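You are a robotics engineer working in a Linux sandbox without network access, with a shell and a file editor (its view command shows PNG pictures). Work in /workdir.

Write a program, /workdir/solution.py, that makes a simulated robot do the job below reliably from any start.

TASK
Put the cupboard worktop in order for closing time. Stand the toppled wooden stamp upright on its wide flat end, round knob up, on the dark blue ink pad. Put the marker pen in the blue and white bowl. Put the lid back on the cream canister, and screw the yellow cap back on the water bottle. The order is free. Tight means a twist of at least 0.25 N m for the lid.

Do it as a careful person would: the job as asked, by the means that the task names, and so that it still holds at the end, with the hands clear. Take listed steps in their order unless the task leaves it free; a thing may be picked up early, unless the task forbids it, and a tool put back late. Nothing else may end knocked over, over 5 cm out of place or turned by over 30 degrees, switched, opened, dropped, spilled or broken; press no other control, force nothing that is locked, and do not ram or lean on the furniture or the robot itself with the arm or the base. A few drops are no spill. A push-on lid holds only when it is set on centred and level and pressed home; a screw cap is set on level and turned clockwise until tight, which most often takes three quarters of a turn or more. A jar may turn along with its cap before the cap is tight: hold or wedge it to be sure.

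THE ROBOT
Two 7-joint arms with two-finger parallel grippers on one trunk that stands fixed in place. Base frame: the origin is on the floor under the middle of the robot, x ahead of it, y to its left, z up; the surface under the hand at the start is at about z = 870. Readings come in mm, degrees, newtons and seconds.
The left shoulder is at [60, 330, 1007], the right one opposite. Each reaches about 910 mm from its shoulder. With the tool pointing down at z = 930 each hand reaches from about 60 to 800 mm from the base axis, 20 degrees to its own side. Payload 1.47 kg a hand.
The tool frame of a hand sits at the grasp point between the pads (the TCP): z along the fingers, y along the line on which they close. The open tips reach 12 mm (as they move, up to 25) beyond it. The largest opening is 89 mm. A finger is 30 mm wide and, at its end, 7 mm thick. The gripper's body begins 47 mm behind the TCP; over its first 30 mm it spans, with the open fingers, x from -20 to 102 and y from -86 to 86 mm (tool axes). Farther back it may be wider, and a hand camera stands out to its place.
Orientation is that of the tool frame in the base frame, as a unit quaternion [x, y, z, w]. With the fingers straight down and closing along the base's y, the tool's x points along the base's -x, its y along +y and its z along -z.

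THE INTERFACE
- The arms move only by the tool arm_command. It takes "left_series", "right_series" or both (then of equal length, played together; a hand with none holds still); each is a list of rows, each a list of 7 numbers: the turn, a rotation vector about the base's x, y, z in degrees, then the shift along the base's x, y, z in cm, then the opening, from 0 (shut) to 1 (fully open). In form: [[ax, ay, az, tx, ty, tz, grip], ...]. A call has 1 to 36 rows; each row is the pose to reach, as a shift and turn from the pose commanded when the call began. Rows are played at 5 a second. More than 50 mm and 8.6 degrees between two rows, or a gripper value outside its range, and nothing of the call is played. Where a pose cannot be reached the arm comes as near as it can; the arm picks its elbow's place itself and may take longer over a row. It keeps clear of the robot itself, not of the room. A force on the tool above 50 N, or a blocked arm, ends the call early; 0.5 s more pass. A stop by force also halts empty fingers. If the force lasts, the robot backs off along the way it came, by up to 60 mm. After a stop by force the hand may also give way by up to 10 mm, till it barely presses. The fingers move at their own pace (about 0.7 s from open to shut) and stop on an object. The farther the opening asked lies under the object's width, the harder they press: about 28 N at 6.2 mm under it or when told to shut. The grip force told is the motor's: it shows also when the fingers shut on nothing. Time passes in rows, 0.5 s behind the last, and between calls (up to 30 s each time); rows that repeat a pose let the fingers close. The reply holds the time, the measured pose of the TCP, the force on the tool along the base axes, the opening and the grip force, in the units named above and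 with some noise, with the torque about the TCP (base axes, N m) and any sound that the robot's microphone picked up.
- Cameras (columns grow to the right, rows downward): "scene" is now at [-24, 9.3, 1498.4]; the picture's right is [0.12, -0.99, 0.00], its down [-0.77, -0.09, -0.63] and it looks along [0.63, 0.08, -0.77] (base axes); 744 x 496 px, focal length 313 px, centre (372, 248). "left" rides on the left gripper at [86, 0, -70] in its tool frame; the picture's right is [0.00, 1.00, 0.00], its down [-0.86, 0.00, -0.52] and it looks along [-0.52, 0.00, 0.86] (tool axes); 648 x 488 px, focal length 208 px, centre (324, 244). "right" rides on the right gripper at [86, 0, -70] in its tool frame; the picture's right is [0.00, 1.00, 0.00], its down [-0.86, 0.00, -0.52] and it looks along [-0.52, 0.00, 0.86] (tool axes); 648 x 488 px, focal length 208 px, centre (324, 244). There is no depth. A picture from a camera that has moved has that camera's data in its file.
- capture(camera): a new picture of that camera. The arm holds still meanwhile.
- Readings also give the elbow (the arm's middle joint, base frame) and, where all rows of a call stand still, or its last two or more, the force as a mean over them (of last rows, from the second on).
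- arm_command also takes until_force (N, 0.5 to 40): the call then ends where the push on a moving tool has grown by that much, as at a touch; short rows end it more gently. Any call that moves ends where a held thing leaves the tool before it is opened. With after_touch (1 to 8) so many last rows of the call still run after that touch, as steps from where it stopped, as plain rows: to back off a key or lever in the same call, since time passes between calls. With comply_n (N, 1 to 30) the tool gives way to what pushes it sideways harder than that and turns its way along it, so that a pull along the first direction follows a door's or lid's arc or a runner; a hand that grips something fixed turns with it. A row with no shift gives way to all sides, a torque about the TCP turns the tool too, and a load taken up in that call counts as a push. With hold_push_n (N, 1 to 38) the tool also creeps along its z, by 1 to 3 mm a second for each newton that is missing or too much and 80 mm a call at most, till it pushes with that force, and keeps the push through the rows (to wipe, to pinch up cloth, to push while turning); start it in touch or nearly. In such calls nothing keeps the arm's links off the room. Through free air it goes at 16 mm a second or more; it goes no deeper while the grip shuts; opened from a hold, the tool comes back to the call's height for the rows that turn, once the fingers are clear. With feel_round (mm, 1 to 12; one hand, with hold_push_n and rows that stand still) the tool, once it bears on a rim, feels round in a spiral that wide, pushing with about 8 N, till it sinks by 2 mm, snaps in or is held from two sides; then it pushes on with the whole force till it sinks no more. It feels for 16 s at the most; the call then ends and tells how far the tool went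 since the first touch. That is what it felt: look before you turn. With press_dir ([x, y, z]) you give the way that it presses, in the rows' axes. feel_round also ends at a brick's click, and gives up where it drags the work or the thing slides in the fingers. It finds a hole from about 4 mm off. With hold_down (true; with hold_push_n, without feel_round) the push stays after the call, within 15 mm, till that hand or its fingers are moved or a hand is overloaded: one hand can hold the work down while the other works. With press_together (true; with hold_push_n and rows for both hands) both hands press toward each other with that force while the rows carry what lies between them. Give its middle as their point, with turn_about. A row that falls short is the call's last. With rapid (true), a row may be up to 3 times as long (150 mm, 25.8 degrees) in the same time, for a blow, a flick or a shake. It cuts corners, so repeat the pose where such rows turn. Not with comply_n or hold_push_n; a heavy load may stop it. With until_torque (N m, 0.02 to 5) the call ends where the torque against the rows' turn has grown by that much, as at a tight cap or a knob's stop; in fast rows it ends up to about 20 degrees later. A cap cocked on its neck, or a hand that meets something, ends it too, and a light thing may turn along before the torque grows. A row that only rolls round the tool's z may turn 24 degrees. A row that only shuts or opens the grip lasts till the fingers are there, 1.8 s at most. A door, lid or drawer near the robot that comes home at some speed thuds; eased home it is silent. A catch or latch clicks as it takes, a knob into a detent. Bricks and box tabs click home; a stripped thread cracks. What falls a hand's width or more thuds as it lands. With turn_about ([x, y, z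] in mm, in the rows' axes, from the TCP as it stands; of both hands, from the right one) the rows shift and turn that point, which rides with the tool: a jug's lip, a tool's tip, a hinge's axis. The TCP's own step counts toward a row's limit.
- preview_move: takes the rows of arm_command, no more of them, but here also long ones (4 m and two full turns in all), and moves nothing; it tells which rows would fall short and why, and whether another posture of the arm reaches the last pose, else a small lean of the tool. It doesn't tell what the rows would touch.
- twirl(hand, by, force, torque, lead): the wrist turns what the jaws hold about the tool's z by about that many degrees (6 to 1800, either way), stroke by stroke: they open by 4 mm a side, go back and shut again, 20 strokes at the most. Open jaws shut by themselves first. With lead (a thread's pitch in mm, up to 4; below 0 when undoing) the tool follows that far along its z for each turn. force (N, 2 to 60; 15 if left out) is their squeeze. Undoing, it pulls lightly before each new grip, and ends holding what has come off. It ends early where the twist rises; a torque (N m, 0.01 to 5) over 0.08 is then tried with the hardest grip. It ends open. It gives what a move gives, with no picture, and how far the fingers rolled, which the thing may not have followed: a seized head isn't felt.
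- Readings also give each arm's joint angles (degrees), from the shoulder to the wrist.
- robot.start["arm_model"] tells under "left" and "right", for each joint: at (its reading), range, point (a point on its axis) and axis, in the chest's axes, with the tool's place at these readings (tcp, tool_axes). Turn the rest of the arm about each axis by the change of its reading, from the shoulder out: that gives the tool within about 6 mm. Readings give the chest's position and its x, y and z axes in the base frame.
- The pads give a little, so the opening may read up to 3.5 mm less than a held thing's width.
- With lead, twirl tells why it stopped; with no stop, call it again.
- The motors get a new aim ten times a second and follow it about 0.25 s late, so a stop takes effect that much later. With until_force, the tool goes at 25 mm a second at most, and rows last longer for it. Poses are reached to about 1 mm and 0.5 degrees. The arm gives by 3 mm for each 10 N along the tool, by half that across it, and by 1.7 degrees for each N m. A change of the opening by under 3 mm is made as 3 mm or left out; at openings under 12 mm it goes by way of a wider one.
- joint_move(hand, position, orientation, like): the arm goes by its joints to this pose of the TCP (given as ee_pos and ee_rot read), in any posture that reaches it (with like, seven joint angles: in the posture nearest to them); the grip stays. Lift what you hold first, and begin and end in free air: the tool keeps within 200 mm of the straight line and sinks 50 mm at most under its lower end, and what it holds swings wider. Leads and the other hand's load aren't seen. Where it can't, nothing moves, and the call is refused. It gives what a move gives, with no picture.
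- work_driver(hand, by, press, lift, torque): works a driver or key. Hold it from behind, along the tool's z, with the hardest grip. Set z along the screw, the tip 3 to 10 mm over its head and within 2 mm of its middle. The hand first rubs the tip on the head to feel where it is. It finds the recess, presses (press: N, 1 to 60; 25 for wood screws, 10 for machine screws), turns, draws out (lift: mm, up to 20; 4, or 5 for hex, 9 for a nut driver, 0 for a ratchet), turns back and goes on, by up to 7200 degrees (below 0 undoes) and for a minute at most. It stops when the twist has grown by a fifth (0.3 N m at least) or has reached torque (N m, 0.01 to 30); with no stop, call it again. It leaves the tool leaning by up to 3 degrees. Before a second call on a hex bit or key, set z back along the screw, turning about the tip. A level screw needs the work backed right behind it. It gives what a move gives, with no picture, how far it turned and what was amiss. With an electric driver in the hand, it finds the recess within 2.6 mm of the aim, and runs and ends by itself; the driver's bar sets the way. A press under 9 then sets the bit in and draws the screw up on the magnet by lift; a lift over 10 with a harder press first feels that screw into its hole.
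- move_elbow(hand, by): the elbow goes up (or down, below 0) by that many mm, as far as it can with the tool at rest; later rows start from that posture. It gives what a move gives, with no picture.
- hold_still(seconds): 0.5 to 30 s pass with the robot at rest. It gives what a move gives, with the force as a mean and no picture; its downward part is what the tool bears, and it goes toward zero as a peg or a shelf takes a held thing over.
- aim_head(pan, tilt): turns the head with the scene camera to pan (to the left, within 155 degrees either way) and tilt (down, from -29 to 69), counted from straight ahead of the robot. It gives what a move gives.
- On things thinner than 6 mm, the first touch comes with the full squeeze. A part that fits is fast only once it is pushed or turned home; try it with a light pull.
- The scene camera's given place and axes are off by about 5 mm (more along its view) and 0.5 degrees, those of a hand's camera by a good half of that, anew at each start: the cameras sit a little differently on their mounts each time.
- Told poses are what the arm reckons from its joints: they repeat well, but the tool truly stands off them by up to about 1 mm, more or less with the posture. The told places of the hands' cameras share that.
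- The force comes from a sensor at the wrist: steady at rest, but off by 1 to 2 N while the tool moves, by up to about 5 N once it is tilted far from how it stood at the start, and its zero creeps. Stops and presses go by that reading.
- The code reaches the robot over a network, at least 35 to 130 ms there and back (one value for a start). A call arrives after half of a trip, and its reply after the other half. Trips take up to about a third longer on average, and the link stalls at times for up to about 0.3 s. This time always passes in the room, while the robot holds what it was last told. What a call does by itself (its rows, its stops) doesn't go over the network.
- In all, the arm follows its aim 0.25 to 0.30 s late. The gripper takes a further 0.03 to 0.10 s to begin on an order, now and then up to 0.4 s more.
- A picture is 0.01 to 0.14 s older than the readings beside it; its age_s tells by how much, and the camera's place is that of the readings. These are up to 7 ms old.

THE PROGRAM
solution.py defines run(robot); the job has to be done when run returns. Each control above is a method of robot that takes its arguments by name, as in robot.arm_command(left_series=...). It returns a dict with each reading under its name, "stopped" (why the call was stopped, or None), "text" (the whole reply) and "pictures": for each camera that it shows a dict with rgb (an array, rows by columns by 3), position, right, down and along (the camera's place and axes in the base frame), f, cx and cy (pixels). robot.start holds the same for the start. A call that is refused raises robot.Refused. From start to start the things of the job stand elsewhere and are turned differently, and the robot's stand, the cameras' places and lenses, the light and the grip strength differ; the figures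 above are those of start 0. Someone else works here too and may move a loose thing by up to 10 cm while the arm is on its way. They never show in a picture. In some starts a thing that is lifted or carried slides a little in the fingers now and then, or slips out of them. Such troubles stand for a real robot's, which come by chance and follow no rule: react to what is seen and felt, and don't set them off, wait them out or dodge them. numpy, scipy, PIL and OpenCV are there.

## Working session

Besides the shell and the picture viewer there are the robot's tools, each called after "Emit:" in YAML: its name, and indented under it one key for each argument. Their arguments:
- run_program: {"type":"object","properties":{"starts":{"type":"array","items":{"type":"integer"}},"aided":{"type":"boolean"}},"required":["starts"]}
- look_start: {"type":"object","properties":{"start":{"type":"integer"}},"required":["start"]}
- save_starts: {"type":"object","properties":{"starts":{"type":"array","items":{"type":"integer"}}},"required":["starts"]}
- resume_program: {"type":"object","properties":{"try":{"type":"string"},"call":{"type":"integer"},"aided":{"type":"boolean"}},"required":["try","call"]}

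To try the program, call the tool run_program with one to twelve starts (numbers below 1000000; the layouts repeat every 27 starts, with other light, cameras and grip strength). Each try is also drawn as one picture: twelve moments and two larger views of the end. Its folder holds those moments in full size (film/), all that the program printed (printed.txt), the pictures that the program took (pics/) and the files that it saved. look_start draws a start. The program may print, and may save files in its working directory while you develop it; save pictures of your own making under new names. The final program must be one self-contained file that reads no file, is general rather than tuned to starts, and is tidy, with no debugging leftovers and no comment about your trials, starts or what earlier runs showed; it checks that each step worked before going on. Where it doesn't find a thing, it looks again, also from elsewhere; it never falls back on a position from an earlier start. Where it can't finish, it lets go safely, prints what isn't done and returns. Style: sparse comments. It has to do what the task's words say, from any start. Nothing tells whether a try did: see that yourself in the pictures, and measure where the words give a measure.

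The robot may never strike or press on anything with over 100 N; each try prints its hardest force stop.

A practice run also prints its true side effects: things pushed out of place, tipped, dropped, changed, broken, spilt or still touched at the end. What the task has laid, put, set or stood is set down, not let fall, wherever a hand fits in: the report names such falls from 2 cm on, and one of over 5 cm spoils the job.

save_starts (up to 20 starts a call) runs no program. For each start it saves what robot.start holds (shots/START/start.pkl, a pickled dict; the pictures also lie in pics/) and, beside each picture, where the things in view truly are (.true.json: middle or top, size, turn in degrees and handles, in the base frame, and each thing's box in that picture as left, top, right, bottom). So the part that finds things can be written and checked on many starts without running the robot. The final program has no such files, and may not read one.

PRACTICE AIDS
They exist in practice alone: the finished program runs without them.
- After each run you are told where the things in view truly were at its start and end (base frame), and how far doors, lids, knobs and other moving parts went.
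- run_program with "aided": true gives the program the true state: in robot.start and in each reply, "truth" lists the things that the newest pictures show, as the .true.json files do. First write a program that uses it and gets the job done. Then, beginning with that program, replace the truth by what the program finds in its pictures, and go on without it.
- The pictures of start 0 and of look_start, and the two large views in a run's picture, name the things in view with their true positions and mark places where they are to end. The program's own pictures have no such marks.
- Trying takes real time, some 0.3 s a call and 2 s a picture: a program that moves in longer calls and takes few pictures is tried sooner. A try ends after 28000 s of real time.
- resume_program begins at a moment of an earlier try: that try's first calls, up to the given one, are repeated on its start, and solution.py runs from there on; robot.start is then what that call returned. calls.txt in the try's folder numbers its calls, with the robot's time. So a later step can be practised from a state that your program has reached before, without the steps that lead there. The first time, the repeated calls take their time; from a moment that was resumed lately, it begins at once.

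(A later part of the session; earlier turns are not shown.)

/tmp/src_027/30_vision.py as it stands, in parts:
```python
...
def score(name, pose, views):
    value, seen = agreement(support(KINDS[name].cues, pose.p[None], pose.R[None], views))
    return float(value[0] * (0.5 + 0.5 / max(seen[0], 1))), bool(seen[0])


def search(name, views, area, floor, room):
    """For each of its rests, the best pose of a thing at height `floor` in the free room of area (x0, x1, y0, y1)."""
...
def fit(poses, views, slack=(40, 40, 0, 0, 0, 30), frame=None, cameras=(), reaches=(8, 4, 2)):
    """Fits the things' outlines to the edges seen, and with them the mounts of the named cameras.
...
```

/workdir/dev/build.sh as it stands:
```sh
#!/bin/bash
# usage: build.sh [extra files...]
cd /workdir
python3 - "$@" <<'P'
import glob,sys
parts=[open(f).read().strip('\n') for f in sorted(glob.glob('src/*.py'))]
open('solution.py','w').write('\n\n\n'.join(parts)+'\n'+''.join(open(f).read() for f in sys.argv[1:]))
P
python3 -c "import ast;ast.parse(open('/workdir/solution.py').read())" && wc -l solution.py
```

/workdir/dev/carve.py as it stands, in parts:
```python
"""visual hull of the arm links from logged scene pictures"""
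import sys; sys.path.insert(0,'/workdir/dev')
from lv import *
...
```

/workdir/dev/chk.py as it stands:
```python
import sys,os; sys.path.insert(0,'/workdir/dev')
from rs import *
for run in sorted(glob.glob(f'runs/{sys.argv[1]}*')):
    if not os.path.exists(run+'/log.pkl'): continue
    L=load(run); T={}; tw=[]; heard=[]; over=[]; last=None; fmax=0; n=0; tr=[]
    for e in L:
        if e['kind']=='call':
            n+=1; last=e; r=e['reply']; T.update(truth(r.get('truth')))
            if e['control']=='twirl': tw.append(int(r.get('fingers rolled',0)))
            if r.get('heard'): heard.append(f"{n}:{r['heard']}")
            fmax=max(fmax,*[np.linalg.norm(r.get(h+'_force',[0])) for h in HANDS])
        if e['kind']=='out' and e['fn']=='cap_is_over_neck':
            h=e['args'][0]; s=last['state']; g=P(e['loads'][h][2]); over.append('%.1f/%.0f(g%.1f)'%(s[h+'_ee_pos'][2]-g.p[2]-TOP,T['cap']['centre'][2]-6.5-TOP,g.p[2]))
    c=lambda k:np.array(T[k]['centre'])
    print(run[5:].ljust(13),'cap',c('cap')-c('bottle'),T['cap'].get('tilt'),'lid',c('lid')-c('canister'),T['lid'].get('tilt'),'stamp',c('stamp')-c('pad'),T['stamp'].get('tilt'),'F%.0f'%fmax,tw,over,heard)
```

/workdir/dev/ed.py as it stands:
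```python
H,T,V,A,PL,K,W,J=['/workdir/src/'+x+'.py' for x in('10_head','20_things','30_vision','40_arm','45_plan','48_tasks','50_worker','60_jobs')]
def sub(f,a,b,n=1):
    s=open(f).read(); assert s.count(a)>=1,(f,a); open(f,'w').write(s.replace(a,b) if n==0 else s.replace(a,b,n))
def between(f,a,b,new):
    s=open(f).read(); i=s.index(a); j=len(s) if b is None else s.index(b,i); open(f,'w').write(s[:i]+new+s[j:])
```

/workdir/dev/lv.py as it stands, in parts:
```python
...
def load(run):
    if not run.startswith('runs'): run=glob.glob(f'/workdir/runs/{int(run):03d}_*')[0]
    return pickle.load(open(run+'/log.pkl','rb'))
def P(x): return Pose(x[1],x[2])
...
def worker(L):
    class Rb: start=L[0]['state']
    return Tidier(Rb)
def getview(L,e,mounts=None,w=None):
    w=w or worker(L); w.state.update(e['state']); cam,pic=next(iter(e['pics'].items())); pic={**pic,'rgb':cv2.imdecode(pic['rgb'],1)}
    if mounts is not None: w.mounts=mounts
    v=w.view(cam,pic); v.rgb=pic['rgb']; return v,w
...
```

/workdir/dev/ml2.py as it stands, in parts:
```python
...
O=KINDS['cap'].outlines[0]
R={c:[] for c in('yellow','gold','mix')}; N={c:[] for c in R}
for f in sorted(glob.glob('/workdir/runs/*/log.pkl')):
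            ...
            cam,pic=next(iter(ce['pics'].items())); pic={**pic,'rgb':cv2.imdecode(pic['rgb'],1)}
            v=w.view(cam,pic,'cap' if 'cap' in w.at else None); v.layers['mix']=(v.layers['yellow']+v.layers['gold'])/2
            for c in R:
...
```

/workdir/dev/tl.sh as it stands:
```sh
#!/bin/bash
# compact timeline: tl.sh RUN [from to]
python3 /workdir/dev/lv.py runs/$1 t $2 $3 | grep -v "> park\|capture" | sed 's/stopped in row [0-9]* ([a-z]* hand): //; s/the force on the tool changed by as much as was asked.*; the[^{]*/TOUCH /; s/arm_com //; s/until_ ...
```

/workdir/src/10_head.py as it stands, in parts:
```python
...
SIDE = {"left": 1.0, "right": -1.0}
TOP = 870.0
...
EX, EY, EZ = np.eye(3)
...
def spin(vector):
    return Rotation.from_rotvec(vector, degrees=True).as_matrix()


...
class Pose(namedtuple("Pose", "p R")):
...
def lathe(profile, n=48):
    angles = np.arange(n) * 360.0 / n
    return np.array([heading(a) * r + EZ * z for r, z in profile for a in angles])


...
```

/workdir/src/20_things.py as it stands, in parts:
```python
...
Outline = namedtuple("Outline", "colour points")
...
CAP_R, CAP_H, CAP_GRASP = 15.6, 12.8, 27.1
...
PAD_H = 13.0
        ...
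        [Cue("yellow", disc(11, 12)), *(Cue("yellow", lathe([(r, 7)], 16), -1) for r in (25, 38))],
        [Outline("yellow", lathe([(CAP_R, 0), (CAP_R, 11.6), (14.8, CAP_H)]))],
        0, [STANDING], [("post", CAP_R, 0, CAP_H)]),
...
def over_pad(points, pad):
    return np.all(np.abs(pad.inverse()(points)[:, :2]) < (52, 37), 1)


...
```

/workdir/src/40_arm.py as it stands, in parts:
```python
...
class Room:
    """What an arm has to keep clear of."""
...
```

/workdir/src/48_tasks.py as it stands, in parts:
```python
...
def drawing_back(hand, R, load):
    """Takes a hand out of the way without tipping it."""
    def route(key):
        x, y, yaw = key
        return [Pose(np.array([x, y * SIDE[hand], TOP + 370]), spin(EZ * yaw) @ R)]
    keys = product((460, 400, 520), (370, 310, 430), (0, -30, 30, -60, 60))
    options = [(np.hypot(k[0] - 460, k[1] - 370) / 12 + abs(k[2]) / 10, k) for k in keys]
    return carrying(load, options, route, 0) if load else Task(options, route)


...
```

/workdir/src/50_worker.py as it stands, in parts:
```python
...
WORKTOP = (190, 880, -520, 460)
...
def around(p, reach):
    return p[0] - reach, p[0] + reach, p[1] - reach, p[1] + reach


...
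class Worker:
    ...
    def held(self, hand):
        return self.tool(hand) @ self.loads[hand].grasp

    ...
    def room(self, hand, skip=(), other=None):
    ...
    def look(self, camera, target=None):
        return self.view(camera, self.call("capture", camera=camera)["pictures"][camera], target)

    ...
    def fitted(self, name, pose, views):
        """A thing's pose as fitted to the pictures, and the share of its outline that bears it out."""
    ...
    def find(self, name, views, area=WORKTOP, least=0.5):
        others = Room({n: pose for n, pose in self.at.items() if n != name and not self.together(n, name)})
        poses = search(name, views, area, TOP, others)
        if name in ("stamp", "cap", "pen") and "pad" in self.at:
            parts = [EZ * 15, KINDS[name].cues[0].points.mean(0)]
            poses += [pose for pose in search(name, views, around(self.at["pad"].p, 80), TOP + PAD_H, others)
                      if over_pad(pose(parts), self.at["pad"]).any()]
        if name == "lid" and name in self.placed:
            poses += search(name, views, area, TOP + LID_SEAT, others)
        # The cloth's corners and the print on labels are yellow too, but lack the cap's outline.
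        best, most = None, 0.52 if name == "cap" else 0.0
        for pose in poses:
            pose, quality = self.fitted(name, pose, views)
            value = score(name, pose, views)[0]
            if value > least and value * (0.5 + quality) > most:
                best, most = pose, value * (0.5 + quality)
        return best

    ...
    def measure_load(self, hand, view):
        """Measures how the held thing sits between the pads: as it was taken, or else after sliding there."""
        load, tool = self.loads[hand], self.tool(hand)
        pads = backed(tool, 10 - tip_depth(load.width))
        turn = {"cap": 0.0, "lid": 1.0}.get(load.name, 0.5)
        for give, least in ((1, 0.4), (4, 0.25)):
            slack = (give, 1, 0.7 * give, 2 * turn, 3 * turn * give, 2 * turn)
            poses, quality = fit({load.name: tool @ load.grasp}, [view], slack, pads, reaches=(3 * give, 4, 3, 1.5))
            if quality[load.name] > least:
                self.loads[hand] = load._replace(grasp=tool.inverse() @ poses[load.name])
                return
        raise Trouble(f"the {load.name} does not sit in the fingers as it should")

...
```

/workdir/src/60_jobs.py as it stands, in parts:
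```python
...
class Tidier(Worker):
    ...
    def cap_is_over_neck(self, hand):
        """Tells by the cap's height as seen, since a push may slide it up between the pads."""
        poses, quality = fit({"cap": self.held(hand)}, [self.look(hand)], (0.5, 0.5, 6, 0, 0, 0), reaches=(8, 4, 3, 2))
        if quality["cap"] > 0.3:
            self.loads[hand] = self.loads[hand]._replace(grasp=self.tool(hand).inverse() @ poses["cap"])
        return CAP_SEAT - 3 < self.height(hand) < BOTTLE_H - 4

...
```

```bash
cd /workdir && python3 - <<'E'
import sys; sys.path.insert(0,'/workdir/dev')
from ed import *
sub(T,'[Outline("yellow", lathe([(CAP_R, 0)','[Outline("gold", lathe([(CAP_R, 0)')
sub(W,'''        turn = {"cap": 0.0, "lid": 1.0}.get(load.name, 0.5)
        for give, least in ((1, 0.4), (4, 0.25)):
            slack = (give, 1, 0.7 * give, 2 * turn, 3 * turn * give, 2 * turn)''','''        across, along, turn = {"cap": (0.5, 1.5, 0.0), "lid": (1.0, 0.7, 1.0)}.get(load.name, (1.0, 0.7, 0.5))
        for give, least in ((1, 0.4), (4, 0.25)):
            slack = (across * give, 1, along * give, 2 * turn, 3 * turn * give, 2 * turn)''')
sub(J,'''        poses, quality = fit({"cap": self.held(hand)}, [self.look(hand)], (0.5, 0.5, 6, 0, 0, 0), reaches=(8, 4, 3, 2))''',
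'''        view = self.look(hand, "bottle")
        poses, quality = fit({"cap": self.held(hand)}, [view], (0.5, 0.5, 6, 0, 0, 0), reaches=(8, 4, 3, 2))''')
E
cd dev && sed -i "s/v=w.view(cam,pic,'cap' if 'cap' in w.at else None)/v=w.view(cam,pic,'cap' if 'cap' in w.at else 'bottle')/; s/for c in('yellow','gold','mix')/for c in('gold',)/" ml2.py && python3 ml2.py; ls /workdir/dev /tmp/*.py
```

```text
028_start107 34 gold [-2.2 -0.3  0.6] 0.95
neck 031_start110 144 gold [-0.6  1.  -3.3] 0.94
neck 031_start110 147 gold [-0.6  1.6 -2.9] 0.84
neck 032_start41 51 gold [ 0.4  1.2 -2.2] 0.94
033_start57 34 gold [-0.1  2.6  0.6] 0.98
neck 038_start88 123 gold [-5.9 -0.3 -8.1] 0.55
gold 70 rms [6.3 7.4 6. ] q min,med 0.63 0.98
gold 53 rms [ 9.4  7.1 14.9] q min,med 0.53 0.83
/tmp/a.py
/tmp/b.py
/tmp/c.py
/tmp/d.py
/tmp/e.py
/tmp/f.py
/tmp/g.py
/tmp/h.py
/tmp/i.py
/tmp/j.py
/tmp/res.py
/tmp/sol_v035.py
/tmp/solution_027.py
/tmp/t.py
/tmp/z.py

/workdir/dev:
ba.py
base.py
build.sh
carve.py
cc.py
chk.py
cs.py
cu.py
cv.py
e1.py
e2.py
e3.py
ed.py
ehead.py
fake.py
fg.py
flip.py
geo.py
hollow.py
ht.py
ht.sh
kin.py
lay.py
log.py
lq.py
lv.py
mkcases.py
mkres.py
ml.py
ml2.py
mont.py
mv.py
ortho.py
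pb.py
pp.sh
pr.py
pt.py
pv.py
rc.py
rect.py
rf.py
rg.py
ring.py
rl.py
rs.py
sl.py
slides.py
slides2.py
st.py
summ.py
sv.py
tl.sh
unused.py
vl.py
vt.py
x1.py
x2.py
x3.py
x4.py
x5.py
```

```bash
cd /workdir/dev && cat > capfp.py <<'E'
from lv import *
import sys
for run in sys.argv[1:]:
  for f in sorted(glob.glob(f'/workdir/runs/{run}*/log.pkl')):
    L=pickle.load(open(f,'rb')); caps=None; n=0
    for e in L:
        if e['kind']=='call':
            n+=1
            if e['pics'] and caps is not None: caps.append(e)
        elif e['kind']=='in' and e['fn']=='take_stock': caps=[]
        elif e['kind']=='out' and e['fn']=='take_stock':
            w=worker(L); w.mounts=e['mounts']; w.sightings={'left':1,'right':1}; w.at={a:P(b) for a,b in e['at'].items()}
            if 'cap' in w.at and w.at['cap'].p[2]>1000: caps=None; continue
            out=[]
            for grp in (caps[:5],caps[5:9],caps[9:13]):
                if not grp: continue
                V=[getview(L,c,None,w)[0] for c in grp]
                others=Room({k:p for k,p in w.at.items() if k!='cap'})
                poses=search('cap',V,WORKTOP,TOP,others)
                if 'pad' in w.at: poses+=[p for p in search('cap',V,around(w.at['pad'].p,80),TOP+PAD_H,others) if over_pad(p([EZ*15]),w.at['pad']).any()]
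                for p in poses:
                    p,q=w.fitted('cap',p,V); v=score('cap',p,V)[0]
                    out.append(f"{p.p[:2].round()} v{v:.2f} q{q:.2f} r{v*(.5+q):.2f}"+('*' if v>.5 and v*(.5+q)>.52 else ''))
            print(f.split('/')[-2],n,'at',w.at['cap'].p[:2].round() if 'cap' in w.at else None,out,flush=True); caps=None
E
(timeout 560 python3 capfp.py 035 > /tmp/o1.txt &  timeout 560 python3 capfp.py 037 038_start88 038_start79 034 > /tmp/o2.txt; wait); cat /tmp/o1.txt /tmp/o2.txt
```

```text
038_start88 18 at [445. -51.] ['[445. -51.] v0.94 q0.88 r1.29*']
038_start88 91 at [556.   2.] ['[556.   3.] v0.97 q0.96 r1.42*', '[556.   3.] v1.00 q0.99 r1.49*']
038_start88 181 at None ['[778.  83.] v0.40 q0.19 r0.28', '[477. 424.] v0.21 q0.13 r0.14', '[508. 319.] v0.51 q0.20 r0.36']
038_start88 251 at None ['[786.  85.] v0.51 q0.21 r0.36', '[811.  70.] v0.55 q0.25 r0.41', '[ 672. -133.] v0.33 q0.13 r0.21']
038_start88 356 at None ['[787.  82.] v0.48 q0.16 r0.32', '[510. 356.] v0.56 q0.20 r0.39', '[605. 423.] v0.37 q0.33 r0.31']
038_start88 441 at None ['[784.  81.] v0.49 q0.22 r0.35', '[607. 422.] v0.38 q0.57 r0.41', '[777. 145.] v0.00 q0.17 r0.00']
038_start88 517 at None ['[780.  86.] v0.44 q0.19 r0.30', '[511. 356.] v0.56 q0.18 r0.38', '[510. 329.] v0.51 q0.15 r0.33']
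038_start88 584 at None ['[786.  85.] v0.50 q0.15 r0.33', '[510. 355.] v0.55 q0.20 r0.39', '[510. 331.] v0.52 q0.13 r0.33']
038_start79 18 at [400. -16.] ['[399. -16.] v0.97 q0.88 r1.34*']
038_start79 77 at [497. -10.] ['[497. -10.] v0.98 q0.90 r1.37*']
038_start79 121 at [486. 268.] ['[487. 268.] v0.96 q0.64 r1.10*']
038_start79 160 at [486. 267.] ['[486. 268.] v0.96 q0.67 r1.12*']
038_start79 197 at [486. 267.] ['[486. 267.] v0.96 q0.65 r1.11*']
038_start79 234 at [485. 267.] ['[486. 268.] v0.97 q0.61 r1.07*']
038_start79 260 at [486. 268.] ['[486. 268.] v0.96 q0.63 r1.09*']
038_start79 301 at [486. 268.] ['[486. 268.] v0.96 q0.68 r1.14*']
038_start79 337 at [486. 268.] ['[486. 268.] v0.96 q0.68 r1.13*']
034_start64 18 at [350. -99.] ['[351. -99.] v0.94 q0.75 r1.17*']
034_start65 19 at [349. -17.] ['[350. -17.] v0.96 q0.83 r1.28*']
034_start66 18 at [399.  77.] ['[399.  77.] v0.94 q0.87 r1.29*']
034_start67 18 at [399. -14.] ['[399. -14.] v0.97 q0.75 r1.21*']
034_start68 18 at [350.  42.] ['[350.  42.] v0.98 q0.90 r1.37*', '[386. 189.] v0.06 q0.10 r0.03']
034_start69 18 at [384.   2.] ['[384.   1.] v0.95 q0.79 r1.22*']
034_start70 20 at [348.  23.] ['[348.  23.] v0.92 q0.79 r1.18*']
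034_start71 19 at [ 349. -130.] ['[ 349. -130.] v0.96 q0.87 r1.31*', '[579.  72.] v0.11 q0.06 r0.06']
034_start72 18 at [350.  -0.] ['[350.  -0.] v0.95 q0.82 r1.26*']
034_start73 18 at [394. -49.] ['[394. -48.] v0.93 q0.78 r1.19*', '[546. 164.] v0.19 q0.05 r0.10']
034_start74 18 at [354.   3.] ['[354.   3.] v0.95 q0.90 r1.32*']
034_start75 18 at [311.   1.] ['[311.   2.] v0.98 q0.84 r1.30*']
```

```bash
cd /workdir && grep -l "201" /tmp/*.py dev/*.py; ls runs/035_start201 runs/036_start201 runs/037_start201; cat /tmp/o1.txt; for f in g h i j; do echo "--- $f"; head -30 /tmp/$f.py; done
```

```text
/tmp/a.py
/tmp/g.py
runs/035_start201:
calls.txt
film
film.png
pics
printed.txt
solution.py

runs/036_start201:
calls.txt
film
film.png
printed.txt
probe.pkl
solution.py

runs/037_start201:
calls.txt
film
film.png
printed.txt
solution.py
--- g
import sys,json; sys.path.insert(0,'/workdir/dev')
from lv import *
s,r=pickle.load(open('/workdir/runs/036_start201/probe.pkl','rb'))
d='/workdir/runs/035_start201/pics/'
def V(n):
    p=json.load(open(d+n+'.json')); p['rgb']=cv2.imread(d+n+'.png')[...,::-1]; cam=n[4:]
    v=View(cam,p,np.zeros(6)); v.rgb=p['rgb']
    if cam!='scene':
        R=v.told.R@np.array([[0,1,0],[-.86,0,-.52],[-.52,0,.86]]); tool=Pose(v.told.p-R@CAMERA,R)
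        v=v.hiding([tool(x) for x in gripper_parts(SPAN)]); v.rgb=p['rgb']
    return v
for names in (['042_scene','043_left','044_right','047_left','054_right'],['091_scene','092_left','093_right','096_left','102_right'],['074_scene','076_left'],['076_left'],['009_scene','010_left','011_right','015_left','021_right'],['029_left']):
    views=[V(n) for n in names]
    p=search('cap',views,WORKTOP,TOP,Room({}))[0]; ps,q=fit({'cap':p},views)
    print(names[0],p.p,ps['cap'].p,q,score('cap',ps['cap'],views),support(KINDS['cap'].cues,ps['cap'].p[None],np.eye(3)[None],views).T)
    print('   ',[np.round(support([c],ps['cap'].p[None],np.eye(3)[None],views).T*100) for c in KINDS['cap'].cues])
--- h
import sys; sys.path.insert(0,'/workdir/dev')
from lv import *
old=KINDS['cap']; new=old._replace(cues=old.cues+[Cue("yellow", lathe([(38, 4)], 16), -1)])
res=[]
for run in sorted(glob.glob('runs/03[234]_start*'))[::2]:
    L=load(run); w=worker(L); views=[]
    for n,e,nxt in captures(L):
        if 'cap' not in nxt['at'] or nxt['at']['cap'][1][2]>900: continue
        if any(l[1]=='cap' for l in e['loads'].values()): break
        v,w=getview(L,e,nxt['mounts'],w); pose=P(nxt['at']['cap']); out=[]
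        for k in (old,new):
            KINDS['cap']=k; out+=score('cap',pose,[v])
        res.append((out[0],out[2],out[1],out[3],np.linalg.norm(v.told.p-pose.p)))
        if n<=17: views.append(v)
    # best false candidate with the real cap shut out
    room=Room({'cap':pose,'bottle':P(nxt['at']['bottle'])} if 'bottle' in nxt['at'] else {'cap':pose}); o=[]
    cap=[P(x['at']['cap']) for _,_,x in captures(L) if 'cap' in x['at']][0]
    views=[v.hiding([cap(lathe([(22,0),(22,20)],12))]) for v in views]
    for k in (old,new):
        KINDS['cap']=k; f=search('cap',views,WORKTOP,TOP,Room({}))
        if f: p,q=fit({'cap':f[0]},views); o.append((p['cap'].p[:2].round(),round(score('cap',p['cap'],views)[0],2),round(q['cap'],2)))
    print(run[5:],*o)
res=np.array(res); print(len(res),'lost sight',np.sum((res[:,2]>0)&(res[:,3]==0)),'close lost',np.sum((res[:,2]>0)&(res[:,3]==0)&(res[:,4]<250)))
ok=res[:,3]>0; print(np.percentile((res[ok,0]-res[ok,1])*100,[50,90,99,100]))
--- i
import sys; sys.path.insert(0,'/workdir/dev')
from lv import *
res={}
for run in sorted(glob.glob('runs/03[234]_start*'))[int(sys.argv[1])::2]:
    L=load(run); w=worker(L); C=captures(L)[:5]; e0=[e for e in L if e['kind']=='out' and e['fn']=='get_ready'][0]
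    views=[getview(L,e,e0['mounts'],w)[0] for n,e,nxt in C]; at={k:P(v) for k,v in e0['at'].items()}
    for name in at:
        w.at=dict(at); p,q=w.fitted(name,at[name],views); v=score(name,p,views)[0]
        pts=np.vstack([o.points for o in KINDS[name].outlines]+[c.points for c in KINDS[name].cues if c.sign>0])
        hid=[x.hiding([p(pts)]) for x in views]; f=w.find(name,hid,least=0.3); fv=fq=0
        if f: f,fq=w.fitted(name,f,hid); fv=score(name,f,hid)[0]
        res.setdefault(name,[]).append((v,q,fv,fq))
pickle.dump(res,open(f'/tmp/r{sys.argv[1]}.pkl','wb'))
--- j
import sys; sys.path.insert(0,'/workdir/dev')
from lv import *
L=load('runs/038_start88'); C=[c for c in captures(L) if 63<=c[0]<=73]; w=worker(L)
e=C[0][1]; w.at={k:P(v) for k,v in e['at'].items()}
views=[getview(L,e,e['mounts'],w)[0] for n,e,nxt in C]; print([c[0] for c in C])
for name in w.at:
    p,q=w.fitted(name,w.at[name],views); f=w.find(name,views)
    print(name,p.p,round(q,2),score(name,p,views),None if f is None else f.p)
```

```bash
cd /workdir && python3 /tmp/g.py | grep -v "^    \["
```

```text
042_scene [716.5 270.5 870. ] [729.8 268.1 870. ] {'cap': np.float64(0.25)} (0.34759296138792384, True) [[0.  0.  0.4 nan nan]]
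091_scene [718.  273.5 870. ] [722.2 269.4 870. ] {'cap': np.float64(0.14516129032258066)} (0.4431612252875842, True) [[0.  0.  0.5 0.1 nan]]
074_scene [ 468.5 -103.   870. ] [ 468.1 -104.5  870. ] {'cap': np.float64(0.5294117647058824)} (0.5368172088108685, True) [[0.3 nan]]
076_left [391.5 366.5 870. ] [385.8 360.1 870. ] {'cap': np.float64(0.16129032258064516)} (0.34398999377164013, True) [[0.1]]
009_scene [403.5  77.5 870. ] [400.3  77.1 870. ] {'cap': np.float64(0.6666666666666666)} (0.9125698485732168, True) [[0.6 0.8 0.  1.  1. ]]
029_left [399.5  73.  870. ] [400.   74.8 870. ] {'cap': np.float64(0.975609756097561)} (0.9994368177885913, True) [[1.]]
```

```bash
cd /workdir/dev && (timeout 560 python3 capfp.py 031 030 029 027_start110 026_start25 025 > /tmp/o1.txt 2>&1 &  timeout 560 python3 capfp.py 033 032 > /tmp/o2.txt 2>&1; wait); cat /tmp/o1.txt /tmp/o2.txt | cut -c1-170
```

```text
031_start110 16 at [ 426. -235.] ['[ 426. -235.] v0.99 q0.92 r1.40*']
031_start110 77 at [483. -97.] ['[483. -97.] v0.98 q0.94 r1.40*']
031_start110 114 at [478. -96.] ['[478. -96.] v0.98 q0.98 r1.45*']
026_start25 19 at [397. -16.] ['[397. -16.] v0.98 q0.88 r1.35*']
026_start25 62 at [442.  40.] ['[442.  40.] v0.98 q0.78 r1.25*']
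025_start1 18 at [465. -48.] ['[465. -48.] v0.98 q0.85 r1.33*']
025_start1 49 at [465. -48.] ['[465. -47.] v0.98 q0.85 r1.33*']
025_start1 77 at [465. -48.] ['[465. -48.] v0.98 q0.84 r1.31*']
025_start1 104 at [464. -50.] ['[463. -49.] v0.98 q0.82 r1.29*']
025_start1 131 at [465.  -5.] ['[465.  -5.] v0.98 q0.82 r1.30*']
025_start1 158 at [465.  -4.] ['[464.  -4.] v0.98 q0.84 r1.31*']
025_start1 186 at [465.  51.] ['[464.  51.] v0.98 q0.74 r1.21*']
025_start1 214 at [467.  67.] ['[467.  68.] v0.98 q0.75 r1.23*']
025_start13 18 at [400. -14.] ['[399. -14.] v0.98 q0.91 r1.39*']
025_start13 45 at [400. -14.] ['[399. -13.] v0.98 q0.93 r1.40*']
025_start13 73 at [400. -14.] ['[400. -14.] v0.99 q0.94 r1.42*']
025_start13 100 at [400. -15.] ['[399. -15.] v0.98 q0.94 r1.42*']
025_start13 127 at [399. -22.] ['[399. -22.] v0.96 q0.76 r1.22*']
025_start4 19 at [394. -49.] ['[393. -49.] v0.96 q0.87 r1.32*']
025_start4 46 at [394. -49.] ['[393. -49.] v0.96 q0.88 r1.33*']
025_start4 75 at [394. -49.] ['[393. -49.] v0.96 q0.86 r1.31*']
025_start4 102 at [394. -50.] ['[393. -50.] v0.97 q0.85 r1.31*']
025_start4 130 at [392.  -0.] ['[392.  -0.] v0.96 q0.77 r1.22*']
025_start4 157 at [390.   0.] ['[390.   0.] v0.96 q0.80 r1.24*']
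025_start4 184 at [391.  46.] ['[391.  46.] v0.96 q0.76 r1.22*']
025_start4 211 at [391.  45.] ['[391.  46.] v0.96 q0.79 r1.24*']
033_start51 18 at [485. -49.] ['[485. -48.] v0.98 q0.83 r1.30*']
033_start52 18 at [399. -15.] ['[399. -15.] v0.97 q0.84 r1.29*']
033_start54 18 at [268. -50.] ['[267. -50.] v0.92 q0.62 r1.02*', '[340. 135.] v0.07 q0.06 r0.04']
033_start55 18 at [464. -48.] ['[464. -49.] v0.98 q0.99 r1.46*']
033_start56 19 at [ 266. -101.] ['[ 266. -101.] v0.94 q0.85 r1.27*']
033_start57 19 at [ 401. -199.] ['[ 401. -199.] v0.97 q0.90 r1.35*']
033_start58 19 at [393. -49.] ['[392. -49.] v0.98 q0.88 r1.35*']
033_start59 18 at [349.  65.] ['[348.  65.] v0.98 q0.78 r1.26*']
033_start60 18 at [420. -50.] ['[420. -50.] v0.98 q0.84 r1.32*']
033_start61 18 at [445. -49.] ['[445. -49.] v0.92 q0.79 r1.18*']
033_start62 18 at [356. -52.] ['[356. -52.] v0.88 q0.68 r1.04*']
033_start63 18 at [400.   1.] ['[399.   2.] v0.95 q0.86 r1.29*']
032_start40 18 at [399. -14.] ['[399. -14.] v0.97 q0.81 r1.28*']
032_start41 18 at [351.  44.] ['[351.  44.] v0.97 q0.86 r1.31*', '[381. 169.] v0.18 q0.04 r0.10']
032_start42 18 at [385.   1.] ['[385.   2.] v0.96 q0.88 r1.32*']
032_start43 18 at [352.  23.] ['[351.  23.] v0.93 q0.85 r1.26*']
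032_start44 19 at [ 351. -127.] ['[ 351. -127.] v0.97 q0.97 r1.42*', '[561.  72.] v0.24 q0.04 r0.13']
032_start44 56 at [ 350. -128.] ['[ 350. -128.] v0.97 q0.87 r1.33*', '[562.  69.] v0.24 q0.07 r0.14']
032_start45 18 at [350.   2.] ['[350.   2.] v0.95 q0.86 r1.29*']
032_start46 18 at [393. -49.] ['[393. -49.] v0.93 q0.85 r1.25*', '[548. 165.] v0.27 q0.06 r0.15']
032_start47 18 at [352.   2.] ['[352.   2.] v0.97 q0.87 r1.33*']
032_start48 19 at [312.   0.] ['[312.   0.] v0.96 q0.86 r1.30*']
032_start49 19 at [351. -39.] ['[351. -40.] v0.97 q0.91 r1.36*']
032_start50 18 at [394.   1.] ['[394.   1.] v0.91 q0.84 r1.23*']
032_start53 19 at [350. -52.] ['[350. -53.] v0.82 q0.61 r0.91*']
```

```bash
cd /workdir && sed -i 's/best, most = None, 0.52 if name/best, most = None, 0.62 if name/' src/50_worker.py && cd dev && cat > /tmp/k.py <<'E'
import sys; sys.path.insert(0,'/workdir/dev')
from lv import *
for f in sorted(glob.glob('/workdir/runs/03[2-48]*/log.pkl')):
    L=pickle.load(open(f,'rb')); path=[]; first=None
    for e in L:
        if e['kind']=='in' and e['fn']=='screw_cap': break
        if e['kind']=='trouble' and path: break
        if e['kind']=='call':
            for h,l in e['loads'].items():
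                if l[1]=='cap':
                    if first is None: first=len(e['loads'])==2
                    path.append([*e['state'][h+'_ee_pos'],e['reply'].get('time',0)])
    p=np.array(path)
    if len(p): d=np.linalg.norm(np.diff(p[:,:3],axis=0),axis=1); print(f.split('/')[-2],'hold first' if first else 'CAP FIRST','len',d.sum().round(),'len high',d[(p[1:,2]+p[:-1,2])/2>1170].sum().round(),'max',p[:,2].max()-870,'t',round(p[-1,3]-p[0,3]))
E
python3 /tmp/k.py
```

```text
032_start40 hold first len 425.0 len high 0.0 max 282.0 t -93
032_start41 hold first len 360.0 len high 0.0 max 282.79999999999995 t -86
032_start42 hold first len 408.0 len high 0.0 max 282.79999999999995 t -86
032_start43 hold first len 381.0 len high 0.0 max 281.5 t -85
032_start44 hold first len 455.0 len high 0.0 max 282.29999999999995 t -161
032_start45 hold first len 392.0 len high 0.0 max 283.0 t -87
032_start46 hold first len 429.0 len high 0.0 max 281.9000000000001 t -92
032_start47 hold first len 383.0 len high 0.0 max 282.20000000000005 t -86
032_start48 hold first len 468.0 len high 0.0 max 282.0999999999999 t -84
032_start49 hold first len 462.0 len high 0.0 max 282.0999999999999 t -86
032_start50 hold first len 431.0 len high 0.0 max 282.29999999999995 t -80
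032_start53 hold first len 393.0 len high 0.0 max 282.5999999999999 t -90
033_start51 hold first len 451.0 len high 0.0 max 283.79999999999995 t -97
033_start52 hold first len 495.0 len high 0.0 max 282.70000000000005 t -86
033_start54 hold first len 409.0 len high 0.0 max 282.4000000000001 t -80
033_start55 hold first len 503.0 len high 0.0 max 282.29999999999995 t -85
033_start56 hold first len 482.0 len high 0.0 max 281.79999999999995 t -85
033_start57 hold first len 512.0 len high 0.0 max 282.79999999999995 t -85
033_start58 hold first len 590.0 len high 126.0 max 342.5999999999999 t -81
033_start59 hold first len 437.0 len high 0.0 max 283.0999999999999 t -84
033_start60 hold first len 392.0 len high 0.0 max 282.5 t -83
033_start61 hold first len 639.0 len high 296.0 max 342.5 t -82
033_start62 hold first len 361.0 len high 0.0 max 282.5999999999999 t -85
033_start63 hold first len 443.0 len high 0.0 max 282.5 t -82
034_start64 hold first len 473.0 len high 0.0 max 283.0999999999999 t -85
034_start65 hold first len 432.0 len high 0.0 max 282.20000000000005 t -86
034_start66 CAP FIRST len 926.0 len high 561.0 max 370.20000000000005 t -68
034_start67 hold first len 421.0 len high 0.0 max 282.70000000000005 t -94
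034_start68 hold first len 355.0 len high 0.0 max 282.0999999999999 t -88
034_start69 hold first len 403.0 len high 0.0 max 281.29999999999995 t -86
034_start70 hold first len 381.0 len high 0.0 max 281.79999999999995 t -86
034_start71 hold first len 461.0 len high 0.0 max 283.0 t -88
034_start72 hold first len 392.0 len high 0.0 max 282.4000000000001 t -86
034_start73 hold first len 430.0 len high 0.0 max 282.0999999999999 t -88
034_start74 hold first len 386.0 len high 0.0 max 282.5999999999999 t -86
034_start75 hold first len 483.0 len high 0.0 max 282.5 t -82
038_start76 hold first len 595.0 len high 273.0 max 382.20000000000005 t -86
038_start77 hold first len 371.0 len high 0.0 max 281.5999999999999 t -84
038_start78 hold first len 393.0 len high 0.0 max 281.70000000000005 t -107
038_start79 hold first len 438.0 len high 0.0 max 282.4000000000001 t -88
038_start88 CAP FIRST len 1042.0 len high 721.0 max 370.20000000000005 t -71
038_start93 CAP FIRST len 869.0 len high 561.0 max 370.29999999999995 t -77
```

```bash
cd /workdir && python3 - <<'E'
import sys; sys.path.insert(0,'/workdir/dev')
from ed import *
sub(K,'''    """Takes a hand out of the way without tipping it."""
    def route(key):
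        x, y, yaw = key
        return [Pose(np.array([x, y * SIDE[hand], TOP + 370]), spin(EZ * yaw) @ R)]
    keys = product((460, 400, 520), (370, 310, 430), (0, -30, 30, -60, 60))
    options = [(np.hypot(k[0] - 460, k[1] - 370) / 12 + abs(k[2]) / 10, k) for k in keys]
''','''    """Takes a hand out of the way without tipping it; a load is kept low where there is room."""
    def route(key):
        x, y, z, yaw = key
        return [Pose(np.array([x, y * SIDE[hand], TOP + z]), spin(EZ * yaw) @ R)]
    keys = product((460, 400, 520), (370, 310, 430), (130, 240, 370) if load else [370], (0, -30, 30, -60, 60))
    options = [(np.hypot(k[0] - 460, k[1] - 370) / 12 + k[2] / 10 + abs(k[3]) / 10, k) for k in keys]
''')
E
dev/build.sh dev/log.py; cat dev/pp.sh; python3 dev/unused.py
```

```text
1876 solution.py
#!/bin/bash
export OMP_NUM_THREADS=1 OPENBLAS_NUM_THREADS=1; cd /workdir
(python3 dev/pt.py $1 $(seq 0 13) > /tmp/a.txt 2>&1 &  python3 dev/pt.py $1 $(seq 14 26) > /tmp/b.txt 2>&1; wait); cat /tmp/a.txt /tmp/b.txt
local support row
local support row
def __call__
def __matmul__
def __init__
def __init__
def __init__
def __init__
name row 342
name row 352
long [1855, 1857, 1864]
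['print(f"The {name} is laid out in a clear place first.")', 'print(f"Trouble: {trouble}.")', 'print(f"Not done: the {name} is not {wanted}.")', 'print(_tb.format_exc()[-1500:])']
```

Emit:
run_program:
  starts: [88,93,201,115,120]
  aided: true

```text
start 88: the program ran to its end; ended at 424 s after 202 calls; force stops 0; side effects: none; picture: runs/039_start88/film.png
truly, at the start (base frame, mm): rubber stamp middle [369.0, 265.0, 886.0], turned 100.0 degrees; ink pad middle [425.0, 48.0, 876.0], turned 73.0 degrees; water bottle middle [609.0, 110.0, 976.0], turned -5.0 degrees; canister middle [419.0, -227.0, 937.0], turned -152.0 degrees; marker pen middle [491.0, -102.0, 879.0], turned 2.0 degrees; cereal bowl middle [698.0, -49.0, 904.0], turned -105.0 degrees; lid middle [445.0, -50.0, 876.0], turned 90.0 degrees; roll of bin bags middle [494.0, 280.0, 896.0], turned 90.0 degrees; sev crumb middle [343.0, 320.0, 872.0], turned 149.0 degrees; sev crumb middle [319.0, 318.0, 872.0], turned 180.0 degrees; spray bottle trigger middle [765.0, 157.0, 1095.0], turned to -0.0 degrees (shut 0.0, open 20.0)
truly, at the end (base frame, mm): rubber stamp middle [426.0, 47.0, 922.0], turned 53.0 degrees; ink pad middle [425.0, 48.0, 876.0], turned 73.0 degrees; water bottle middle [609.0, 110.0, 976.0], turned -5.0 degrees; canister middle [420.0, -227.0, 937.0], turned -152.0 degrees; marker pen middle [715.0, -34.0, 919.0], turned 45.0 degrees; cereal bowl middle [698.0, -49.0, 904.0], turned -105.0 degrees; lid middle [420.0, -226.0, 1014.0], turned 105.0 degrees; roll of bin bags middle [494.0, 280.0, 896.0], turned 90.0 degrees; lid middle [609.0, 110.0, 1080.0], turned -116.0 degrees; microfibre cloth middle [449.0, 571.0, 873.0], its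 own corners [[623.0, 411.0, 873.0], [608.0, 734.0, 873.0], [285.0, 725.0, 874.0], [300.0, 402.0, 873.0]], 100% lying open
truly, parts that move: spray bottle trigger turns from 0 (shut) to 20 (open) degrees: -0 at the start, -0 to -0 on the way, -0 at the end; right store cupboard door turns from 0 (shut) to 108 (open) degrees: 0 at the start, 0 to 0 on the way, 0 at the end
Trouble: the stamp slipped out of the fingers.

start 93: the program ran to its end; ended at 401 s after 192 calls; force stops 0; side effects: none; picture: runs/039_start93/film.png
truly, at the start (base frame, mm): rubber stamp middle [419.0, 315.0, 886.0], turned 100.0 degrees; ink pad middle [511.0, 150.0, 876.0], turned -167.0 degrees; water bottle middle [635.0, 263.0, 976.0], turned -113.0 degrees; canister middle [382.0, -114.0, 937.0], turned 111.0 degrees; marker pen middle [405.0, -7.0, 879.0], turned -168.0 degrees; cereal bowl middle [752.0, 64.0, 904.0], turned 69.0 degrees; lid middle [400.0, 77.0, 876.0], turned 90.0 degrees
truly, at the end (base frame, mm): rubber stamp middle [512.0, 149.0, 922.0], turned 43.0 degrees; ink pad middle [511.0, 150.0, 876.0], turned -167.0 degrees; water bottle middle [635.0, 264.0, 976.0], turned -113.0 degrees; canister middle [383.0, -113.0, 937.0], turned 111.0 degrees; marker pen middle [769.0, 78.0, 920.0], turned 45.0 degrees; cereal bowl middle [752.0, 64.0, 904.0], turned 69.0 degrees; lid middle [635.0, 264.0, 1080.0], turned -132.0 degrees; spray bottle trigger middle [720.0, 284.0, 1095.0], turned to -0.0 degrees (shut 0.0, open 20.0); sev crumb middle [370.0, 393.0, 872.0], turned -114.0 degrees; lid middle [383.0, -113.0, 1013.0], turned 105.0 degrees; roll of bin bags middle [544.0, 330.0, 896.0], turned 90.0 degrees
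truly, parts that move: spray bottle trigger turns from 0 (shut) to 20 (open) degrees: -0 at the start, -0 to -0 on the way, -0 at the end; right store cupboard door turns from 0 (shut) to 108 (open) degrees: 0 at the start, 0 to 0 on the way, 0 at the end
Trouble: the fingers did not get round the pen.

start 201: the program ran to its end; ended at 335 s after 158 calls; force stops 0; side effects: none; picture: runs/039_start201/film.png
truly, at the start (base frame, mm): rubber stamp middle [419.0, 315.0, 886.0], turned 100.0 degrees; ink pad middle [511.0, 150.0, 876.0], turned -167.0 degrees; water bottle middle [635.0, 263.0, 976.0], turned -113.0 degrees; canister middle [382.0, -114.0, 937.0], turned 111.0 degrees; marker pen middle [405.0, -7.0, 879.0], turned -168.0 degrees; cereal bowl middle [752.0, 64.0, 904.0], turned 69.0 degrees; lid middle [400.0, 77.0, 876.0], turned 90.0 degrees; lid middle [620.0, -123.0, 892.0], turned 90.0 degrees; sev crumb middle [369.0, 368.0, 872.0], turned 180.0 degrees; spray bottle trigger middle [720.0, 284.0, 1095.0], turned to -0.0 degrees (shut 0.0, open 20.0); sev crumb middle [393.0, 370.0, 872.0], turned 149.0 degrees
truly, at the end (base frame, mm): rubber stamp middle [510.0, 152.0, 922.0], turned 32.0 degrees; ink pad middle [511.0, 150.0, 876.0], turned -167.0 degrees; water bottle middle [635.0, 264.0, 976.0], turned -113.0 degrees; canister middle [383.0, -113.0, 937.0], turned 111.0 degrees; marker pen middle [753.0, 40.0, 919.0], turned 90.0 degrees; cereal bowl middle [752.0, 64.0, 904.0], turned 69.0 degrees; lid middle [635.0, 264.0, 1080.0], turned -131.0 degrees; spray bottle trigger middle [720.0, 284.0, 1095.0], turned to -0.0 degrees (shut 0.0, open 20.0); lid middle [383.0, -113.0, 1014.0], turned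 105.0 degrees; roll of bin bags middle [544.0, 330.0, 896.0], turned 90.0 degrees; sev crumb middle [369.0, 368.0, 872.0], turned 180.0 degrees
truly, parts that move: spray bottle trigger turns from 0 (shut) to 20 (open) degrees: -0 at the start, -0 to -0 on the way, -0 at the end; right store cupboard door turns from 0 (shut) to 108 (open) degrees: 0 at the start, 0 to 0 on the way, 0 at the end

start 115: the program ran to its end; ended at 343 s after 166 calls; force stops 0; side effects: none; picture: runs/039_start115/film.png
truly, at the start (base frame, mm): rubber stamp middle [369.0, 265.0, 886.0], turned 100.0 degrees; ink pad middle [425.0, 48.0, 876.0], turned 73.0 degrees; water bottle middle [609.0, 110.0, 976.0], turned -5.0 degrees; canister middle [419.0, -227.0, 937.0], turned -152.0 degrees; marker pen middle [491.0, -102.0, 879.0], turned 2.0 degrees; cereal bowl middle [698.0, -49.0, 904.0], turned -105.0 degrees; roll of bin bags middle [494.0, 280.0, 896.0], turned 90.0 degrees; sev crumb middle [343.0, 320.0, 872.0], turned 149.0 degrees; sev crumb middle [319.0, 318.0, 872.0], turned 180.0 degrees; lid middle [445.0, -50.0, 876.0], turned 90.0 degrees; spray bottle trigger middle [765.0, 157.0, 1095.0], turned to -0.0 degrees (shut 0.0, open 20.0)
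truly, at the end (base frame, mm): rubber stamp middle [425.0, 48.0, 922.0], turned 63.0 degrees; ink pad middle [425.0, 48.0, 876.0], turned 73.0 degrees; water bottle middle [609.0, 110.0, 976.0], turned -5.0 degrees; canister middle [420.0, -227.0, 937.0], turned -152.0 degrees; marker pen middle [715.0, -35.0, 919.0], turned 44.0 degrees; cereal bowl middle [698.0, -49.0, 904.0], turned -105.0 degrees; lid middle [420.0, -226.0, 1014.0], turned 105.0 degrees; roll of bin bags middle [494.0, 280.0, 896.0], turned 90.0 degrees; lid middle [609.0, 110.0, 1080.0], turned -118.0 degrees; microfibre cloth middle [449.0, 571.0, 873.0], its own corners [[623.0, 411.0, 873.0], [608.0, 734.0, 873.0], [285.0, 725.0, 874.0], [300.0, 402.0, 873.0]], 100% lying open
truly, parts that move: spray bottle trigger turns from 0 (shut) to 20 (open) degrees: -0 at the start, -0 to -0 on the way, -0 at the end; right store cupboard door turns from 0 (shut) to 108 (open) degrees: 0 at the start, 0 to 0 on the way, 0 at the end

start 120: the program ran to its end; ended at 344 s after 161 calls; force stops 0; side effects: none; picture: runs/039_start120/film.png
truly, at the start (base frame, mm): rubber stamp middle [419.0, 315.0, 886.0], turned 100.0 degrees; ink pad middle [511.0, 150.0, 876.0], turned -167.0 degrees; water bottle middle [635.0, 263.0, 976.0], turned -113.0 degrees; canister middle [382.0, -114.0, 937.0], turned 111.0 degrees; marker pen middle [405.0, -7.0, 879.0], turned -168.0 degrees; cereal bowl middle [752.0, 64.0, 904.0], turned 69.0 degrees; lid middle [400.0, 77.0, 876.0], turned 90.0 degrees; lid middle [620.0, -123.0, 892.0], turned 90.0 degrees
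truly, at the end (base frame, mm): rubber stamp middle [511.0, 152.0, 922.0], turned 23.0 degrees; ink pad middle [511.0, 150.0, 876.0], turned -167.0 degrees; water bottle middle [635.0, 263.0, 976.0], turned -113.0 degrees; canister middle [381.0, -114.0, 937.0], turned 111.0 degrees; marker pen middle [753.0, 41.0, 920.0], turned 89.0 degrees; cereal bowl middle [752.0, 64.0, 904.0], turned 69.0 degrees; lid middle [635.0, 263.0, 1080.0], turned -129.0 degrees; spray bottle trigger middle [720.0, 284.0, 1095.0], turned to -0.0 degrees (shut 0.0, open 20.0); lid middle [381.0, -114.0, 1013.0], turned 105.0 degrees; roll of bin bags middle [544.0, 330.0, 896.0], turned 90.0 degrees
truly, parts that move: spray bottle trigger turns from 0 (shut) to 20 (open) degrees: -0 at the start, -0 to -0 on the way, -0 at the end; right store cupboard door turns from 0 (shut) to 108 (open) degrees: 0 at the start, 0 to 0 on the way, 0 at the end
```

```bash
cd /workdir && sed -i 's/03\[2-48\]/039/' /tmp/k.py && python3 /tmp/k.py; dev/tl.sh 039_start201 18 52; python3 dev/chk.py 039
```

```text
039_start115 CAP FIRST len 986.0 len high 0.0 max 283.0 t -75
039_start120 CAP FIRST len 787.0 len high 0.0 max 283.29999999999995 t -79
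039_start201 CAP FIRST len 788.0 len high 0.0 max 283.29999999999995 t -81
039_start88 CAP FIRST len 990.0 len high 0.0 max 283.4000000000001 t -75
039_start93 CAP FIRST len 807.0 len high 0.0 max 282.79999999999995 t -80
 18 t  34.1 r [415.0 -140.0 1270.3] F[0.0 -0.1 -0.2] op88.9   
 19 t  36.6 r [420.0 -420.3 1269.9] F[-0.1 0.0 0.0] op88.9   
       canister [ 381.  -113.3  937.5] err [-1.   0.7  0.5]
       bowl [753.8  62.3 904. ] err [ 1.8 -1.7  0. ]
       lid [ 618.6 -123.   892. ] err [-1.4  0.   0. ]
       pad [510.5 150.5 876.5] err [-0.5  0.5  0.5]
       roll [542.8 328.  896. ] err [-1.2 -2.   0. ]
       spray [ 719.3  247.2 1005. ] err [-0.7 -0.8  0. ]
       cap [399.5  77.3 876.6] err [-0.5  0.3  0.6]
       bottle [631.7 262.2 976.5] err [-3.3 -0.8  0.5]
       stamp [418.5 314.4 886. ] err [-0.5 -0.6  0. ]
       pen [405.3  -7.2 879. ] err [ 0.3 -0.2  0. ]
       {'scene': [0.74 2.46 -2.99 -0.28 0.03 -0.04] 'left': [-0.67 0.4 -1.3 -0.03 -0.0 0.08] 'right': [1.52 1.01 0.49 -0.03 0.05 -0.04]}
   > cap_bottle
   > choose_capping
   > take cap
   > approach left cap
 20 t  69.5 [cpu 33] l [382.8 89.6 1270.4] F[-0.2 0.5 -0.1] op54.0   
 23 t  73.1 l [399.1 77.5 961.8] F[0.1 0.2 0.4] op54.0   
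      located cap [399.6  77.2 876.6] err [-0.4  0.2  0.6]
   > close_on left cap 31.2
 25 t  74.2 l [399.3 77.6 962.1] F[0.0 0.1 0.4] op54.0   
 26 t  78.3 l [399.5 77.0 897.1] F[0.2 0.1 0.2] op54.0 uf=4  
 27 t  79.7 l [399.5 77.0 897.2] F[0.2 0.2 0.1] op31.2   
 28 t  81.3 l [399.5 77.1 932.1] F[0.3 0.1 0.0] op31.2   
      load [ 0.2  0.  27.8] [178.2  23.4   0. ] cap [399.7  77.2 910.9] err [-0.3  0.2 -0.1] lean 0.0 0
 30 t  83.4 l [398.9 77.4 999.7] F[0.2 0.0 -0.2] op31.2   
 31 t  86.4 l [459.5 370.3 999.5] F[0.1 -0.1 0.1] op31.2   
   > approach right bottle
 32 t  91.3 r [623.7 257.3 1270.2] F[-0.1 -0.1 -0.1] op88.9   
 35 t  93.8 r [623.0 256.5 1107.0] F[0.2 0.0 0.0] op88.9   
      located bottle [635.  262.4 976.5] err [ 0.  -0.6  0.5]
 37 t  94.9 r [626.8 257.0 1107.6] F[0.0 0.0 -0.1] op88.9   
 38 t  98.4 r [635.0 262.1 1042.7] F[-0.2 -0.1 -0.1] op88.9 uf=4  
   > confirm right bottle 6
      located bottle [635.6 262.7 976.5] err [ 0.6 -0.3  0.5]
   > close_on right bottle 60.0
 40 t 102.1 r [635.3 262.0 987.9] F[0.0 0.0 -0.1] op88.9 uf=4  
 41 t 104.0 r [635.2 262.0 988.1] F[-0.1 -0.1 0.0] op60.4   
   > set_cap_on left
   > approach left bottle
 42 t 106.2 l [459.9 370.2 1153.3] F[0.1 0.3 0.2] op31.2   
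 43 t 108.7 l [622.2 240.3 1152.8] F[0.0 0.1 0.1] op31.2   
      load [ 0.3 -0.1 28.3] [178.2  23.4   0. ] cap [ 622.2  240.6 1131.1] err [-0.8 -0.4 -0.9] lean 0.1 0
 47 t 111.5 l [635.4 263.4 1123.1] F[0.1 0.1 0.2] op31.2 uf=5  
 48 t 114.8 l [634.9 263.4 1103.9] F[0.0 0.1 0.8] op31.2 uf=4 TOUCH 
   > cap_is_over_neck left
   > screw_cap left
 50 t 140.3 twirl l [634.7 263.8 1101.1] F[-0.1 0.4 0.2] op46.4 by=900 the twist at the wrist rose to the torque asked for {'fingers rolled': 257.0 's
 51 t 141.3 l [634.8 263.8 1101.0] F[-0.1 0.3 0.0] op46.4   
 52 t 143.9 l [604.9 267.2 1136.0] F[0.3 0.2 0.0] op46.4 uf=12  
039_start115  cap [  0.   0. 104.] 0 lid [ 0.  1. 77.] 0 stamp [ 0.  0. 46.] 0 F22 [266] ['205.1/206(g28.7)'] ['78:snap']
039_start120  cap [  0.   0. 104.] 0 lid [ 0.  0. 76.] 0 stamp [ 0.  2. 46.] 0 F23 [256] ['204.9/206(g28.8)'] ['86:snap']
039_start201  cap [  0.   0. 104.] 0 lid [ 0.  0. 77.] 0 stamp [-1.  2. 46.] 0 F23 [257] ['205.3/206(g28.6)'] ['79:snap']
039_start88   cap [  0.   0. 104.] 0 lid [ 0.  1. 77.] 0 stamp [ 1. -1. 46.] 0 F22 [243] ['205.3/206(g28.1)'] ['79:snap']
039_start93   cap [  0.   0. 104.] 0 lid [ 0.  0. 76.] 0 stamp [ 1. -1. 46.] 0 F21 [257] ['205.0/206(g28.6)'] ['81:snap']
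```

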